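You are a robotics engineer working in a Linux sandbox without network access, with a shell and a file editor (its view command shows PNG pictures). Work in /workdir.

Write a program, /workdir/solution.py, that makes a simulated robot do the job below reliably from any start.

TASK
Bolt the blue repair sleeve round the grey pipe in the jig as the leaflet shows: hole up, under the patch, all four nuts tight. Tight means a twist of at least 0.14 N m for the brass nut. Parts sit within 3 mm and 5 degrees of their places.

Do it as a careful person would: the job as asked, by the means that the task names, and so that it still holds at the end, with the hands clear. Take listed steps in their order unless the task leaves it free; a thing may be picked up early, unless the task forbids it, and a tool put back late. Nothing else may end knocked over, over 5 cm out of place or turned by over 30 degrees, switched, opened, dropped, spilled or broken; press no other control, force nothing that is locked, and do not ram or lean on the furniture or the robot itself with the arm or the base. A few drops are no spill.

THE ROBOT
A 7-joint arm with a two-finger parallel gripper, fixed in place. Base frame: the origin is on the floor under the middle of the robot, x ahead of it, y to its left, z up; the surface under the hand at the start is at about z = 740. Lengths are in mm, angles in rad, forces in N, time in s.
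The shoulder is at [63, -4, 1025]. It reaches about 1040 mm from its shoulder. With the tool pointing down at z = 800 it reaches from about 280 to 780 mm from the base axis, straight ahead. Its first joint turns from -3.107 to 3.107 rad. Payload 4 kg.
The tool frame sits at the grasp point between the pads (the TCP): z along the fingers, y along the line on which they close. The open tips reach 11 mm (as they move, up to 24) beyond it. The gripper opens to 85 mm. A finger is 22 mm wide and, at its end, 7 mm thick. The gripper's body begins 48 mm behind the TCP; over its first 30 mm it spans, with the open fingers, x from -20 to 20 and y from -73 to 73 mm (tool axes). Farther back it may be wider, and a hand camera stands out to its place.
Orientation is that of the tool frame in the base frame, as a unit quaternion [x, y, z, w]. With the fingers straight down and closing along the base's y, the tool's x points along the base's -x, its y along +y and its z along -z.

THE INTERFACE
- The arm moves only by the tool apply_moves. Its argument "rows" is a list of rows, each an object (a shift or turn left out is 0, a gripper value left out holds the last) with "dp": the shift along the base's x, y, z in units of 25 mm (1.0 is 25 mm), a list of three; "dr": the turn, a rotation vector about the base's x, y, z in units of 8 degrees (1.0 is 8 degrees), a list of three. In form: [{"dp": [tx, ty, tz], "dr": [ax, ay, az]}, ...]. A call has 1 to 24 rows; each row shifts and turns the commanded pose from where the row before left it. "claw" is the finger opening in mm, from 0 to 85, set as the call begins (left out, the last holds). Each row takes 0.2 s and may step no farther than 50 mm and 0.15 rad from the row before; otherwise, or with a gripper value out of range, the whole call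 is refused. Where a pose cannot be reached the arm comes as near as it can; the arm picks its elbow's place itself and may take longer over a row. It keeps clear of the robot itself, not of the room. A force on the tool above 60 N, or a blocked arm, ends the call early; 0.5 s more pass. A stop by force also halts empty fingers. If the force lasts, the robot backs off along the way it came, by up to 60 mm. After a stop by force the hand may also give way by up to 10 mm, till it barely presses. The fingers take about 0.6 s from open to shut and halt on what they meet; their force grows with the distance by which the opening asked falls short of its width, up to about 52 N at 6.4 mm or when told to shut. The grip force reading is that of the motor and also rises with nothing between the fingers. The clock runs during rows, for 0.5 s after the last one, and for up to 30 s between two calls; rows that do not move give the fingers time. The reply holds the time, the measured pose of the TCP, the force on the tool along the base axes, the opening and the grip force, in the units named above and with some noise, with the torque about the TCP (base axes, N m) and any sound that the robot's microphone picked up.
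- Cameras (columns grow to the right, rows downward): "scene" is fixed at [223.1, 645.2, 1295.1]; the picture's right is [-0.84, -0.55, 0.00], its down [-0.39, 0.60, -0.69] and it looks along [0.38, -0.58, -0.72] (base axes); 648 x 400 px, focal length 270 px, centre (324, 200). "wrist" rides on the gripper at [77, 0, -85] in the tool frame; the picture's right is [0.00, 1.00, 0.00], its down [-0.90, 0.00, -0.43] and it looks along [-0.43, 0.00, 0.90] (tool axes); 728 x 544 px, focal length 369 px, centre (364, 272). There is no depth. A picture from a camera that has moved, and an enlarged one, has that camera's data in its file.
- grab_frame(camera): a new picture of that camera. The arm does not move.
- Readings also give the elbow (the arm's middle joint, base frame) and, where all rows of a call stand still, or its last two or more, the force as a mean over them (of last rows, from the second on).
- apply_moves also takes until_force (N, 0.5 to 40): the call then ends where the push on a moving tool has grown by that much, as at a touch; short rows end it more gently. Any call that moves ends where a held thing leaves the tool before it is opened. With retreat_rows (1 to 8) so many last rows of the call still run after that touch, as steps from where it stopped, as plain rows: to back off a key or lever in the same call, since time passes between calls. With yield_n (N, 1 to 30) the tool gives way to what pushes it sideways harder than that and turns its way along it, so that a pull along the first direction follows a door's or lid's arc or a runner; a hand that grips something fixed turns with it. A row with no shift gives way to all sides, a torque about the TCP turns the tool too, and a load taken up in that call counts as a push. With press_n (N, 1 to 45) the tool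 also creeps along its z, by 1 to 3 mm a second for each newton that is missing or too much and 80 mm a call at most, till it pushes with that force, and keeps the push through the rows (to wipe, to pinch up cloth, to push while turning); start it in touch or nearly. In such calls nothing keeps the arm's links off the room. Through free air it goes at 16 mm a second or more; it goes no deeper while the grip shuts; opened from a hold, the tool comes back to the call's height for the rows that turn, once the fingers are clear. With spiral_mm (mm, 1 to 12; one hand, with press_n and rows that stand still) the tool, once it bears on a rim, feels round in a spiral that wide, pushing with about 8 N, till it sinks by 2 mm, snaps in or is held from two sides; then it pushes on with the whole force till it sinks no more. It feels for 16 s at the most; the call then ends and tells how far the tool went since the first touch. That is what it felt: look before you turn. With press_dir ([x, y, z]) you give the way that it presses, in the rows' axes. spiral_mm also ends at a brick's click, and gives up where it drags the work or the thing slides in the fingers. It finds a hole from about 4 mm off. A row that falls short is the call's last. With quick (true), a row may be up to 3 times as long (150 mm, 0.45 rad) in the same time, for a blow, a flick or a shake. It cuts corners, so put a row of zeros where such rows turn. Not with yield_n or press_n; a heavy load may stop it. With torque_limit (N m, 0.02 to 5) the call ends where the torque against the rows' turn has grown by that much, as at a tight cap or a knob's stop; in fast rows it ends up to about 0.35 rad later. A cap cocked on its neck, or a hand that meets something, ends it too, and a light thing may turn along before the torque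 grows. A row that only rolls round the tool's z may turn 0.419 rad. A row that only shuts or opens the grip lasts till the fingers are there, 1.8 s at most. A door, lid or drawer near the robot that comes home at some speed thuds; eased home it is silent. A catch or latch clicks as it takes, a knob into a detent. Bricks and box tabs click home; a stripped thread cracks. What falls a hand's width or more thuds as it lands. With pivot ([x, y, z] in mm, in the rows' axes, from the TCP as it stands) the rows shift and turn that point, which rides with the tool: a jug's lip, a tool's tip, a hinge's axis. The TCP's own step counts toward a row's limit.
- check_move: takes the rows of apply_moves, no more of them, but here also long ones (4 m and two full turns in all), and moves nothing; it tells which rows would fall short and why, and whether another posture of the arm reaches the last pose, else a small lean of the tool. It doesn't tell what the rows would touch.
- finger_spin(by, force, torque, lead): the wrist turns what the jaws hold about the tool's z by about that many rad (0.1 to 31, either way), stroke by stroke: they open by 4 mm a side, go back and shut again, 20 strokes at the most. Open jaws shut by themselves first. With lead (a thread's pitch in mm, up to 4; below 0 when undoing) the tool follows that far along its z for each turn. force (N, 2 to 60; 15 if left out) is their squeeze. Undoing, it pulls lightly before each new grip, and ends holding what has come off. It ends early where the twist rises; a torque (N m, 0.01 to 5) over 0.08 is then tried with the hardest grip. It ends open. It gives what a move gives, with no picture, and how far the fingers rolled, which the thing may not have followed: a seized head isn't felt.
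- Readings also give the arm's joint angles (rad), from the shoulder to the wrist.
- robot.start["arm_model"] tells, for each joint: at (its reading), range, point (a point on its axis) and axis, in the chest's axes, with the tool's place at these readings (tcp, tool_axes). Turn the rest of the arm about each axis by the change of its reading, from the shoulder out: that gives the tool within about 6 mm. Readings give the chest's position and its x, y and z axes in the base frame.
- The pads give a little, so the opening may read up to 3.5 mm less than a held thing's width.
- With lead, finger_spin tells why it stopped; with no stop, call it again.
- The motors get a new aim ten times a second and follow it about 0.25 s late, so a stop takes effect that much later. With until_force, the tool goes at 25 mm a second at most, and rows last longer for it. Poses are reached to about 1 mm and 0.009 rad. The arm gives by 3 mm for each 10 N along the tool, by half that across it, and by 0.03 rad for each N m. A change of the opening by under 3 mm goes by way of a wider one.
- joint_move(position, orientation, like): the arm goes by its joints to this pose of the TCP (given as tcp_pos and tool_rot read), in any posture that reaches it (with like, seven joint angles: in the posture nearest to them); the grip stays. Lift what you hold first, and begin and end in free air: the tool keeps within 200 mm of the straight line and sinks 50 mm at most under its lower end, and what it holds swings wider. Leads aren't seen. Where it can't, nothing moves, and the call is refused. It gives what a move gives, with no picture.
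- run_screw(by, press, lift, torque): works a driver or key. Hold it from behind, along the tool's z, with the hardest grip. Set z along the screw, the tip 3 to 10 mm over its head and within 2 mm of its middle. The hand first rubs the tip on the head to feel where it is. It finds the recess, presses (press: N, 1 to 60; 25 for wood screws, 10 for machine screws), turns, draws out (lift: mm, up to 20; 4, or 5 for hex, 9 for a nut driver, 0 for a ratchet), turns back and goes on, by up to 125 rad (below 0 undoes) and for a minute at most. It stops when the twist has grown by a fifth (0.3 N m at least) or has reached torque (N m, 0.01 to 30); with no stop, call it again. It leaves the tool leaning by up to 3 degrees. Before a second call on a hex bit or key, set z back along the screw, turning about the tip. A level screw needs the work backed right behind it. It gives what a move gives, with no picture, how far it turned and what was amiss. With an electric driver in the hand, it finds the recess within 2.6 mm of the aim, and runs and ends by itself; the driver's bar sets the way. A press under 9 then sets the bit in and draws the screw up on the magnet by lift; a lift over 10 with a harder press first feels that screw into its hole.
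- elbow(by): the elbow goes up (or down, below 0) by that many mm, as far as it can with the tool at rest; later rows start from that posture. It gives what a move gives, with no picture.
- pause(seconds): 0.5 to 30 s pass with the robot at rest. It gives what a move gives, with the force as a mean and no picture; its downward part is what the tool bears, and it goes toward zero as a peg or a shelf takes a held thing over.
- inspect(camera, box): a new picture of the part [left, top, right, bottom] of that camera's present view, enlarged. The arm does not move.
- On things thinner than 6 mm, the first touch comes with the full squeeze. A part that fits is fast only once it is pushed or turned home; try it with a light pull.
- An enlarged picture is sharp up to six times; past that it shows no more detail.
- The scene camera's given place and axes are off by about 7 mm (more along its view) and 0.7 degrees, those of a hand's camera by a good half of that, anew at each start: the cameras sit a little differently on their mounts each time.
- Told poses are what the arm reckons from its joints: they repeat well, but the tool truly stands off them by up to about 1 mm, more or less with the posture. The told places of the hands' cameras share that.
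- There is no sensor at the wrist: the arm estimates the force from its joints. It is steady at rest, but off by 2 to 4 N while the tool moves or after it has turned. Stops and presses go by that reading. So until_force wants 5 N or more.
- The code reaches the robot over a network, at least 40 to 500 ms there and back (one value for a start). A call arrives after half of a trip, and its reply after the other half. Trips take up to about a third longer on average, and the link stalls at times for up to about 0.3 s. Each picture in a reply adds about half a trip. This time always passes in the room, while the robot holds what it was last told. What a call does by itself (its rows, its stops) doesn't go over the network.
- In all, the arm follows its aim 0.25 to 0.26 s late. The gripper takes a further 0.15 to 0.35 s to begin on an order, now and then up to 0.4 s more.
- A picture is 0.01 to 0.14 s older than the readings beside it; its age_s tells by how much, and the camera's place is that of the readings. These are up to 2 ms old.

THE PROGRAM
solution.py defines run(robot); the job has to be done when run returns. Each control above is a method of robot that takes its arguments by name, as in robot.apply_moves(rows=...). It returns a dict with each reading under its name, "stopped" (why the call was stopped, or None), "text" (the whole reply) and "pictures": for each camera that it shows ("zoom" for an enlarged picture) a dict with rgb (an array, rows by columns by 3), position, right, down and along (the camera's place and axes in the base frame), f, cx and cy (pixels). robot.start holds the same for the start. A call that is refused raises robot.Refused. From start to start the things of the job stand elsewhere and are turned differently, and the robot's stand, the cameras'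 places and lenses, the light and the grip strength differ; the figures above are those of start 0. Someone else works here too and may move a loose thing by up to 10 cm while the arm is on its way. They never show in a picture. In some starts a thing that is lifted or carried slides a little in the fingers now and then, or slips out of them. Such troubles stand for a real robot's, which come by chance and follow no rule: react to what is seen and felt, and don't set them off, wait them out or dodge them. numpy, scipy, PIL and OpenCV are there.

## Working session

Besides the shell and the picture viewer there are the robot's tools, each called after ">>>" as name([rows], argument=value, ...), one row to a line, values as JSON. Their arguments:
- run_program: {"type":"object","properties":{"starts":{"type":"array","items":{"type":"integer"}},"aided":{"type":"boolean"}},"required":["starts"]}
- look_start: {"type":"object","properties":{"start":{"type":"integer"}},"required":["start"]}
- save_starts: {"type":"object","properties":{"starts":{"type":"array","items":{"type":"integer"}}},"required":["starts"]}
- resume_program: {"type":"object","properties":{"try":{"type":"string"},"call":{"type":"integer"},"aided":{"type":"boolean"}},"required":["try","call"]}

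Start 0 reads:
clock: 0.0
tcp_pos: [367.8, 276.5, 1081.9]
tool_rot: [0.0, 1.0, 0.0, 0.0]
wrist_force: [0.0, 0.0, 0.0]
wrist_torque: [0.0, 0.0, 0.0]
gripper_width: 85.3
gripper_force: 0.0
joint angles: [0.607, 0.251, -0.161, 1.456, 0.04, 1.438, 2.374]
elbow: [148.0, 55.1, 1432.9]
chest position: [-0.1, 0.1, 1024.7]
chest axes: [[1.0, 0.0004, 0.0], [-0.0004, 1.0, 0.0], [0.0, 0.0, 1.0]]
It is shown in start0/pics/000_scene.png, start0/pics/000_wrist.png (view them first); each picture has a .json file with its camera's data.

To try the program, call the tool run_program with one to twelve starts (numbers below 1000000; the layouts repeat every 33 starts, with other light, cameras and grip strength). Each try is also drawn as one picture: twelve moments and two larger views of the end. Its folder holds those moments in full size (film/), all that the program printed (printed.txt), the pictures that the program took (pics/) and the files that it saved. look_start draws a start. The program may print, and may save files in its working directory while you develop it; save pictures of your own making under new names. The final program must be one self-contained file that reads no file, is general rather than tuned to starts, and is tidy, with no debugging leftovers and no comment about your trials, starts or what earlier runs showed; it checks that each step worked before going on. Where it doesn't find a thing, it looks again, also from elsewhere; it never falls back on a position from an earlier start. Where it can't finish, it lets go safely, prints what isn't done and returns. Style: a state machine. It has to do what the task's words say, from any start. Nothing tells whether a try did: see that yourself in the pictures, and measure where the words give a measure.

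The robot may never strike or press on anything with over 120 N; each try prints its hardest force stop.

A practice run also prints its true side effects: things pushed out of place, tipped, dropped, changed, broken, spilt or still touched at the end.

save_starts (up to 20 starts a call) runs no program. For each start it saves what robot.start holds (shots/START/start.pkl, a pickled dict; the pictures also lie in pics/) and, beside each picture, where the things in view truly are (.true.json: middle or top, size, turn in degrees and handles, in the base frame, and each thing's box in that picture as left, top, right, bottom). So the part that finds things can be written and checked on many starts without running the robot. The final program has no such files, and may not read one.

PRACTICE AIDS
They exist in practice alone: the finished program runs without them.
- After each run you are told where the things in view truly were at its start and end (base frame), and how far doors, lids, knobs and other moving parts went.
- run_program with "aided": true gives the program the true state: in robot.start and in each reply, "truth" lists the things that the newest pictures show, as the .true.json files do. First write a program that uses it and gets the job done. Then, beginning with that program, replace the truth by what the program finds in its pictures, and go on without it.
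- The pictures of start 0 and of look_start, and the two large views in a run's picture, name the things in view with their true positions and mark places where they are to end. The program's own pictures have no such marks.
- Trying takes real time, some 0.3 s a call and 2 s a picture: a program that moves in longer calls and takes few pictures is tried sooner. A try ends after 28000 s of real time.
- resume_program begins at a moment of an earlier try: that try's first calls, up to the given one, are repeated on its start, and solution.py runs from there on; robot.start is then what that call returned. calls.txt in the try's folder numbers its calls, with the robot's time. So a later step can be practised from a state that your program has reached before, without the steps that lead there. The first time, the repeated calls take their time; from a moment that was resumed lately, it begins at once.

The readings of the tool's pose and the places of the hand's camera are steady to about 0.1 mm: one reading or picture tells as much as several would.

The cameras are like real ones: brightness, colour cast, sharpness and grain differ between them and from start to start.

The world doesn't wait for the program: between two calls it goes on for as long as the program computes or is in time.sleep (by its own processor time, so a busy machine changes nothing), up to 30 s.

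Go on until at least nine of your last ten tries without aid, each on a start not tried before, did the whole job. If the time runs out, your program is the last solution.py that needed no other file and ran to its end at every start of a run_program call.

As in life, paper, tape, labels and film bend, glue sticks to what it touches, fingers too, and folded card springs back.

View /workdir/start0/pics/000_scene.png

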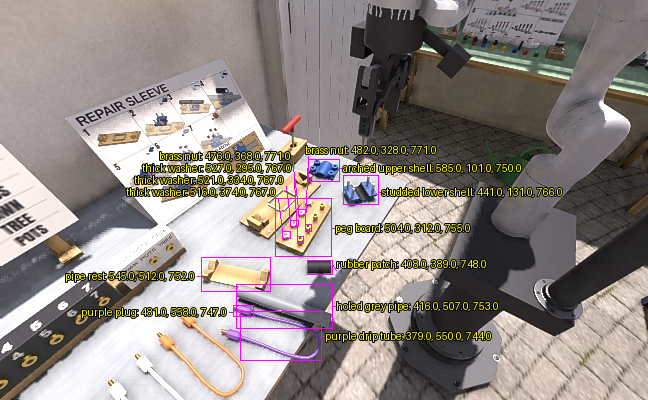

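View /workdir/start0/pics/000_wrist.png

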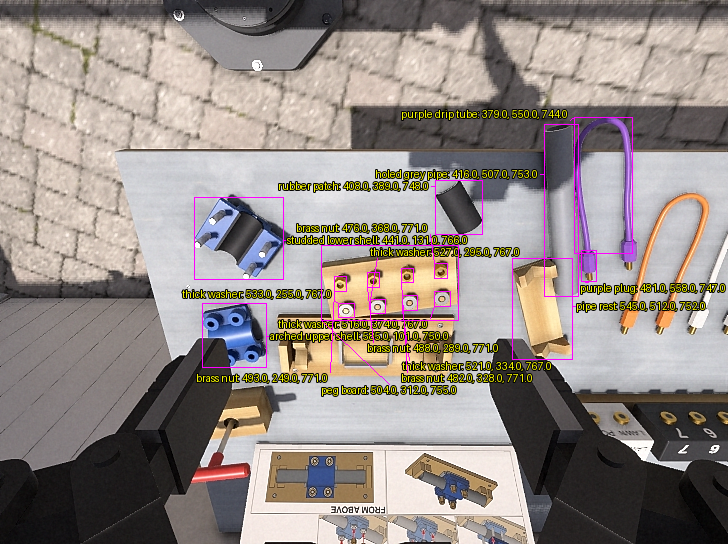

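```bash
cd /workdir; ls -laR . | head -50; cat start0/pics/*.json; nproc; free -g; python3 -c "import cv2, scipy, numpy; print(cv2.__version__, scipy.__version__, numpy.__version__)"
```

```text
.:
total 16
drwxr-xr-x  4 agent agent 4096 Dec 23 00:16 .
drwxr-xr-x 22 root  root  4096 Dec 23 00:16 ..
drwxr-xr-x  2 agent agent 4096 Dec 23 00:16 pics
drwxr-xr-x  3 agent agent 4096 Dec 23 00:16 start0

./pics:
total 8
drwxr-xr-x 2 agent agent 4096 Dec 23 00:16 .
drwxr-xr-x 4 agent agent 4096 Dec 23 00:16 ..

./start0:
total 12
drwxr-xr-x 3 agent agent 4096 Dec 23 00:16 .
drwxr-xr-x 4 agent agent 4096 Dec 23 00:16 ..
drwxr-xr-x 2 agent agent 4096 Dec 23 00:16 pics

./start0/pics:
total 1140
drwxr-xr-x 2 agent agent   4096 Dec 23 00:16 .
drwxr-xr-x 3 agent agent   4096 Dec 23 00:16 ..
-rw-r--r-- 1 agent agent    197 Jan  1  1970 000_scene.json
-rw-r--r-- 1 agent agent 466323 Jan  1  1970 000_scene.png
-rw-r--r-- 1 agent agent    195 Jan  1  1970 000_wrist.json
-rw-r--r-- 1 agent agent 682129 Jan  1  1970 000_wrist.png
{"position": [223.1, 645.2, 1295.1], "right": [-0.8367, -0.5477, 0.0], "down": [-0.3939, 0.6017, -0.6949], "along": [0.3806, -0.5814, -0.7191], "f": 269.9, "cx": 324.0, "cy": 200.0, "age_s": 0.115}{"position": [291.4, 275.4, 1166.5], "right": [0.0003, 1.0, -0.0003], "down": [0.9029, -0.0002, 0.4299], "along": [0.4299, -0.0004, -0.9029], "f": 369.1, "cx": 364.0, "cy": 272.0, "age_s": 0.016}2
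               total        used        free      shared  buff/cache   available
Mem:               3           0           3           0           0           3
Swap:              0           0           0
4.12.0 1.16.1 2.3.5
```

>>> save_starts(starts=[0,1,2,3,4,5,6,7,8,9,10,11])

```text
shots/0: start.pkl, pics/000_scene.true.json, pics/000_wrist.true.json
shots/1: start.pkl, pics/000_scene.true.json, pics/000_wrist.true.json
shots/2: start.pkl, pics/000_scene.true.json, pics/000_wrist.true.json
shots/3: start.pkl, pics/000_scene.true.json, pics/000_wrist.true.json
shots/4: start.pkl, pics/000_scene.true.json, pics/000_wrist.true.json
shots/5: start.pkl, pics/000_scene.true.json, pics/000_wrist.true.json
shots/6: start.pkl, pics/000_scene.true.json, pics/000_wrist.true.json
shots/7: start.pkl, pics/000_scene.true.json, pics/000_wrist.true.json
shots/8: start.pkl, pics/000_scene.true.json, pics/000_wrist.true.json
shots/9: start.pkl, pics/000_scene.true.json, pics/000_wrist.true.json
shots/10: start.pkl, pics/000_scene.true.json, pics/000_wrist.true.json
shots/11: start.pkl, pics/000_scene.true.json, pics/000_wrist.true.json
```

```bash
cd /workdir; ls -R shots | head -40; cat shots/0/pics/*.true.json
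```

```text
shots:
0
1
10
11
2
3
4
5
6
7
8
9

shots/0:
pics
start.pkl

shots/0/pics:
000_scene.json
000_scene.png
000_scene.true.json
000_wrist.json
000_wrist.png
000_wrist.true.json

shots/1:
pics
start.pkl

shots/1/pics:
000_scene.json
000_scene.png
000_scene.true.json
000_wrist.json
000_wrist.png
000_wrist.true.json

shots/10:
pics
{"time_s": 0.0, "things": [{"name": "studded lower shell", "centre": [441.0, 131.0, 766.0], "size": [60.0, 83.0, 52.0], "yaw": 142.0, "tilt": 0, "foot_top_z": [740.0, 792.0], "box": [343, 175, 378, 204]}, {"name": "holed grey pipe", "centre": [416.0, 507.0, 753.0], "size": [200.0, 27.0, 27.0], "yaw": 16.0, "tilt": 113, "foot_top_z": [736.0, 771.0], "box": [236, 284, 332, 328]}, {"name": "rubber patch", "centre": [408.0, 389.0, 748.0], "size": [56.0, 33.0, 15.0], "yaw": 34.0, "tilt": 0, "foot_top_z": [740.0, 755.0], "box": [307, 260, 332, 274]}, {"name": "arched upper shell", "centre": [585.0, 101.0, 750.0], "size": [60.0, 83.0, 21.0], "yaw": -78.0, "tilt": 0, "foot_top_z": [740.0, 761.0], "box": [308, 159, 339, 181]}, {"name": "thick washer", "centre": [516.0, 374.0, 767.0], "size": [19.0, 19.0, 3.0], "yaw": -82.0, "tilt": 0, "foot_top_z": [766.0, 769.0], "box": [282, 231, 290, 238]}, {"name": "thick washer", "centre": [521.0, 334.0, 767.0], "size": [19.0, 19.0, 3.0], "yaw": -82.0, "tilt": 0, "foot_top_z": [766.0, 769.0], "box": [290, 220, 298, 226]}, {"name": "thick washer", "centre": [527.0, 295.0, 767.0], "size": [19.0, 19.0, 3.0], "yaw": -82.0, "tilt": 0, "foot_top_z": [766.0, 769.0], "box": [298, 209, 305, 215]}, {"name": "thick washer", "centre": [533.0, 255.0, 767.0], "size": [19.0, 19.0, 3.0], "yaw": -82.0, "tilt": 0, "foot_top_z": [766.0, 769.0]}, {"name": "brass nut", "centre": [476.0, 368.0, 771.0], "size": [13.0, 15.0, 10.0], "yaw":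 -82.0, "tilt": 0, "foot_top_z": [766.0, 776.0], "box": [297, 236, 303, 243]}, {"name": "brass nut", "centre": [482.0, 328.0, 771.0], "size": [13.0, 15.0, 10.0], "yaw": -82.0, "tilt": 0, "foot_top_z": [766.0, 776.0], "box": [305, 224, 311, 231]}, {"name": "brass nut", "centre": [488.0, 289.0, 771.0], "size": [13.0, 15.0, 10.0], "yaw": -82.0, "tilt": 0, "foot_top_z": [766.0, 776.0]}, {"name": "brass nut", "centre": [493.0, 249.0, 771.0], "size": [13.0, 15.0, 10.0], "yaw": -82.0, "tilt": 0, "foot_top_z": [766.0, 776.0]}, {"name": "peg board", "centre": [504.0, 312.0, 755.0], "size": [164.0, 76.0, 30.0], "yaw": -82.0, "tilt": 0, "foot_top_z": [740.0, 770.0], "box": [275, 198, 331, 256]}, {"name": "purple drip tube", "centre": [379.0, 550.0, 744.0], "corners": [[314.0, 546.0, 743.0], [324.0, 515.0, 743.0], [461.0, 552.0, 747.0], [446.0, 598.0, 747.0]], "top_z": 747.0, "box": [240, 311, 321, 360]}, {"name": "pipe rest", "centre": [545.0, 512.0, 752.0], "size": [140.0, 44.0, 24.0], "yaw": 21.0, "tilt": 0, "foot_top_z": [740.0, 764.0], "box": [201, 257, 270, 291]}, {"name": "purple plug", "centre": [481.0, 558.0, 747.0], "size": [14.0, 14.0, 41.0], "yaw": -72.0, "tilt": 90, "foot_top_z": [740.0, 754.0], "box": [233, 305, 253, 316]}]}{"time_s": 0.0, "things": [{"name": "studded lower shell", "centre": [441.0, 131.0, 766.0], "size": [60.0, 83.0, 52.0], "yaw": 142.0, "tilt": 0, "foot_top_z": [740.0, 792.0], "box": [194, 197, 283, 279]}, {"name": "holed grey pipe", "centre": [416.0, 507.0, 753.0], "size": [200.0, 27.0, 27.0], "yaw": 16.0, "tilt": 113, "foot_top_z": [736.0, 771.0], "box": [544, 124, 578, 296]}, {"name": "rubber patch", "centre": [408.0, 389.0, 748.0], "size": [56.0, 33.0, 15.0], "yaw": 34.0, "tilt": 0, "foot_top_z": [740.0, 755.0], "box": [435, 180, 482, 234]}, {"name":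 "arched upper shell", "centre": [585.0, 101.0, 750.0], "size": [60.0, 83.0, 21.0], "yaw": -78.0, "tilt": 0, "foot_top_z": [740.0, 761.0], "box": [202, 303, 266, 367]}, {"name": "thick washer", "centre": [516.0, 374.0, 767.0], "size": [19.0, 19.0, 3.0], "yaw": -82.0, "tilt": 0, "foot_top_z": [766.0, 769.0], "box": [434, 291, 450, 306]}, {"name": "thick washer", "centre": [521.0, 334.0, 767.0], "size": [19.0, 19.0, 3.0], "yaw": -82.0, "tilt": 0, "foot_top_z": [766.0, 769.0], "box": [402, 295, 417, 310]}, {"name": "thick washer", "centre": [527.0, 295.0, 767.0], "size": [19.0, 19.0, 3.0], "yaw": -82.0, "tilt": 0, "foot_top_z": [766.0, 769.0], "box": [370, 299, 385, 313]}, {"name": "thick washer", "centre": [533.0, 255.0, 767.0], "size": [19.0, 19.0, 3.0], "yaw": -82.0, "tilt": 0, "foot_top_z": [766.0, 769.0], "box": [338, 303, 354, 317]}, {"name": "brass nut", "centre": [476.0, 368.0, 771.0], "size": [13.0, 15.0, 10.0], "yaw": -82.0, "tilt": 0, "foot_top_z": [766.0, 776.0], "box": [434, 263, 447, 278]}, {"name": "brass nut", "centre": [482.0, 328.0, 771.0], "size": [13.0, 15.0, 10.0], "yaw": -82.0, "tilt": 0, "foot_top_z": [766.0, 776.0], "box": [401, 268, 413, 282]}, {"name": "brass nut", "centre": [488.0, 289.0, 771.0], "size": [13.0, 15.0, 10.0], "yaw": -82.0, "tilt": 0, "foot_top_z": [766.0, 776.0], "box": [367, 272, 379, 287]}, {"name": "brass nut", "centre": [493.0, 249.0, 771.0], "size": [13.0, 15.0, 10.0], "yaw": -82.0, "tilt": 0, "foot_top_z": [766.0, 776.0], "box": [334, 276, 346, 291]}, {"name": "peg board", "centre": [504.0, 312.0, 755.0], "size": [164.0, 76.0, 30.0], "yaw": -82.0, "tilt": 0, "foot_top_z": [740.0, 770.0], "box": [321, 245, 458, 320]}, {"name": "purple drip tube", "centre": [379.0, 550.0, 744.0], "corners": [[314.0, 546.0, 743.0], [324.0, 515.0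, 743.0], [461.0, 552.0, 747.0], [446.0, 598.0, 747.0]], "top_z": 747.0, "box": [574, 117, 632, 253]}, {"name": "pipe rest", "centre": [545.0, 512.0, 752.0], "size": [140.0, 44.0, 24.0], "yaw": 21.0, "tilt": 0, "foot_top_z": [740.0, 764.0], "box": [512, 258, 572, 359]}, {"name": "purple plug", "centre": [481.0, 558.0, 747.0], "size": [14.0, 14.0, 41.0], "yaw": -72.0, "tilt": 90, "foot_top_z": [740.0, 754.0], "box": [581, 250, 596, 281]}]}
```

```bash
cd /workdir; python3 -c "
import pickle
s=pickle.load(open('shots/0/start.pkl','rb'))
for k,v in s.items():
    if k=='pictures':
        for c,p in v.items(): print(c,{a:(b if a!='rgb' else b.shape) for a,b in p.items()})
    else: print(k,repr(v))
"
python3 - <<'E'
from PIL import Image
for k in range(3):
    W=Image.new('RGB',(728*2,544*2))
    for i in range(4):
        W.paste(Image.open(f'/workdir/shots/{4*k+i}/pics/000_wrist.png'),((i%2)*728,(i//2)*544))
    W.save(f'/workdir/pics/w{k}.png')
W=Image.new('RGB',(648*3,400*4))
for i in range(12):
    W.paste(Image.open(f'/workdir/shots/{i}/pics/000_scene.png'),((i%3)*648,(i//3)*400))
W.save('/workdir/pics/s.png')
E
```

```text
stopped None
text 'clock: 0.0\ntcp_pos: [367.8, 276.5, 1081.9]\ntool_rot: [0.0, 1.0, 0.0, 0.0]\nwrist_force: [0.0, 0.0, 0.0]\nwrist_torque: [0.0, 0.0, 0.0]\ngripper_width: 85.3\ngripper_force: 0.0\njoint angles: [0.607, 0.251, -0.161, 1.456, 0.04, 1.438, 2.374]\nelbow: [148.0, 55.1, 1432.9]\nchest position: [-0.1, 0.1, 1024.7]\nchest axes: [[1.0, 0.0004, 0.0], [-0.0004, 1.0, 0.0], [0.0, 0.0, 1.0]]'
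clock 0.0
tcp_pos [367.8, 276.5, 1081.9]
tool_rot [0.0, 1.0, 0.0, 0.0]
wrist_force [0.0, 0.0, 0.0]
wrist_torque [0.0, 0.0, 0.0]
gripper_width 85.3
gripper_force 0.0
joint angles [0.607, 0.251, -0.161, 1.456, 0.04, 1.438, 2.374]
elbow [148.0, 55.1, 1432.9]
chest position [-0.1, 0.1, 1024.7]
chest axes [[1.0, 0.0004, 0.0], [-0.0004, 1.0, 0.0], [0.0, 0.0, 1.0]]
scene {'position': array([ 223.1,  645.2, 1295.1]), 'right': array([-0.8367, -0.5477,  0.    ]), 'down': array([-0.3939,  0.6017, -0.6949]), 'along': array([ 0.3806, -0.5814, -0.7191]), 'f': 269.9, 'cx': 324.0, 'cy': 200.0, 'age_s': 0.115, 'rgb': (400, 648, 3)}
wrist {'position': array([ 291.4,  275.4, 1166.5]), 'right': array([ 3.e-04,  1.e+00, -3.e-04]), 'down': array([ 9.029e-01, -2.000e-04,  4.299e-01]), 'along': array([ 4.299e-01, -4.000e-04, -9.029e-01]), 'f': 369.1, 'cx': 364.0, 'cy': 272.0, 'age_s': 0.016, 'rgb': (544, 728, 3)}
arm_model {'at': [0.60685, 0.25133, -0.16144, 1.45508, 0.04014, 1.43728, 2.37295], 'range': [[-3.05433, 3.05433], [-2.19911, 2.19911], [-3.05433, 3.05433], [0.03491, 2.53073], [-3.05433, 3.05433], [-2.04204, 2.04204], [-3.05433, 3.05433]], 'point': [[60.0, 0.0, -128.4], [63.1, -4.4, 0.0], [109.7, 20.2, 203.8], [148.3, 54.6, 407.8], [292.4, 202.9, 380.5], [367.8, 276.0, 366.5], [367.7, 276.2, 199.1]], 'axis': [[0.0, 0.0, 1.0], [-0.5703, 0.8214, 0.0], [-0.2043, -0.1419, -0.9686], [-0.6907, 0.722, 0.04], [-0.7126, -0.689, 0.1321], [-0.6951, 0.7189, 0.0001], [-0.0007, -0.0008, 1.0]], 'slides': [False, False, False, False, False, False, False], 'tcp': [367.8, 276.3, 57.0], 'tool_axes': [[-1.0, 0.0, -0.0007], [0.0, 1.0, 0.0008], [0.0007, 0.0008, -1.0]]}
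```

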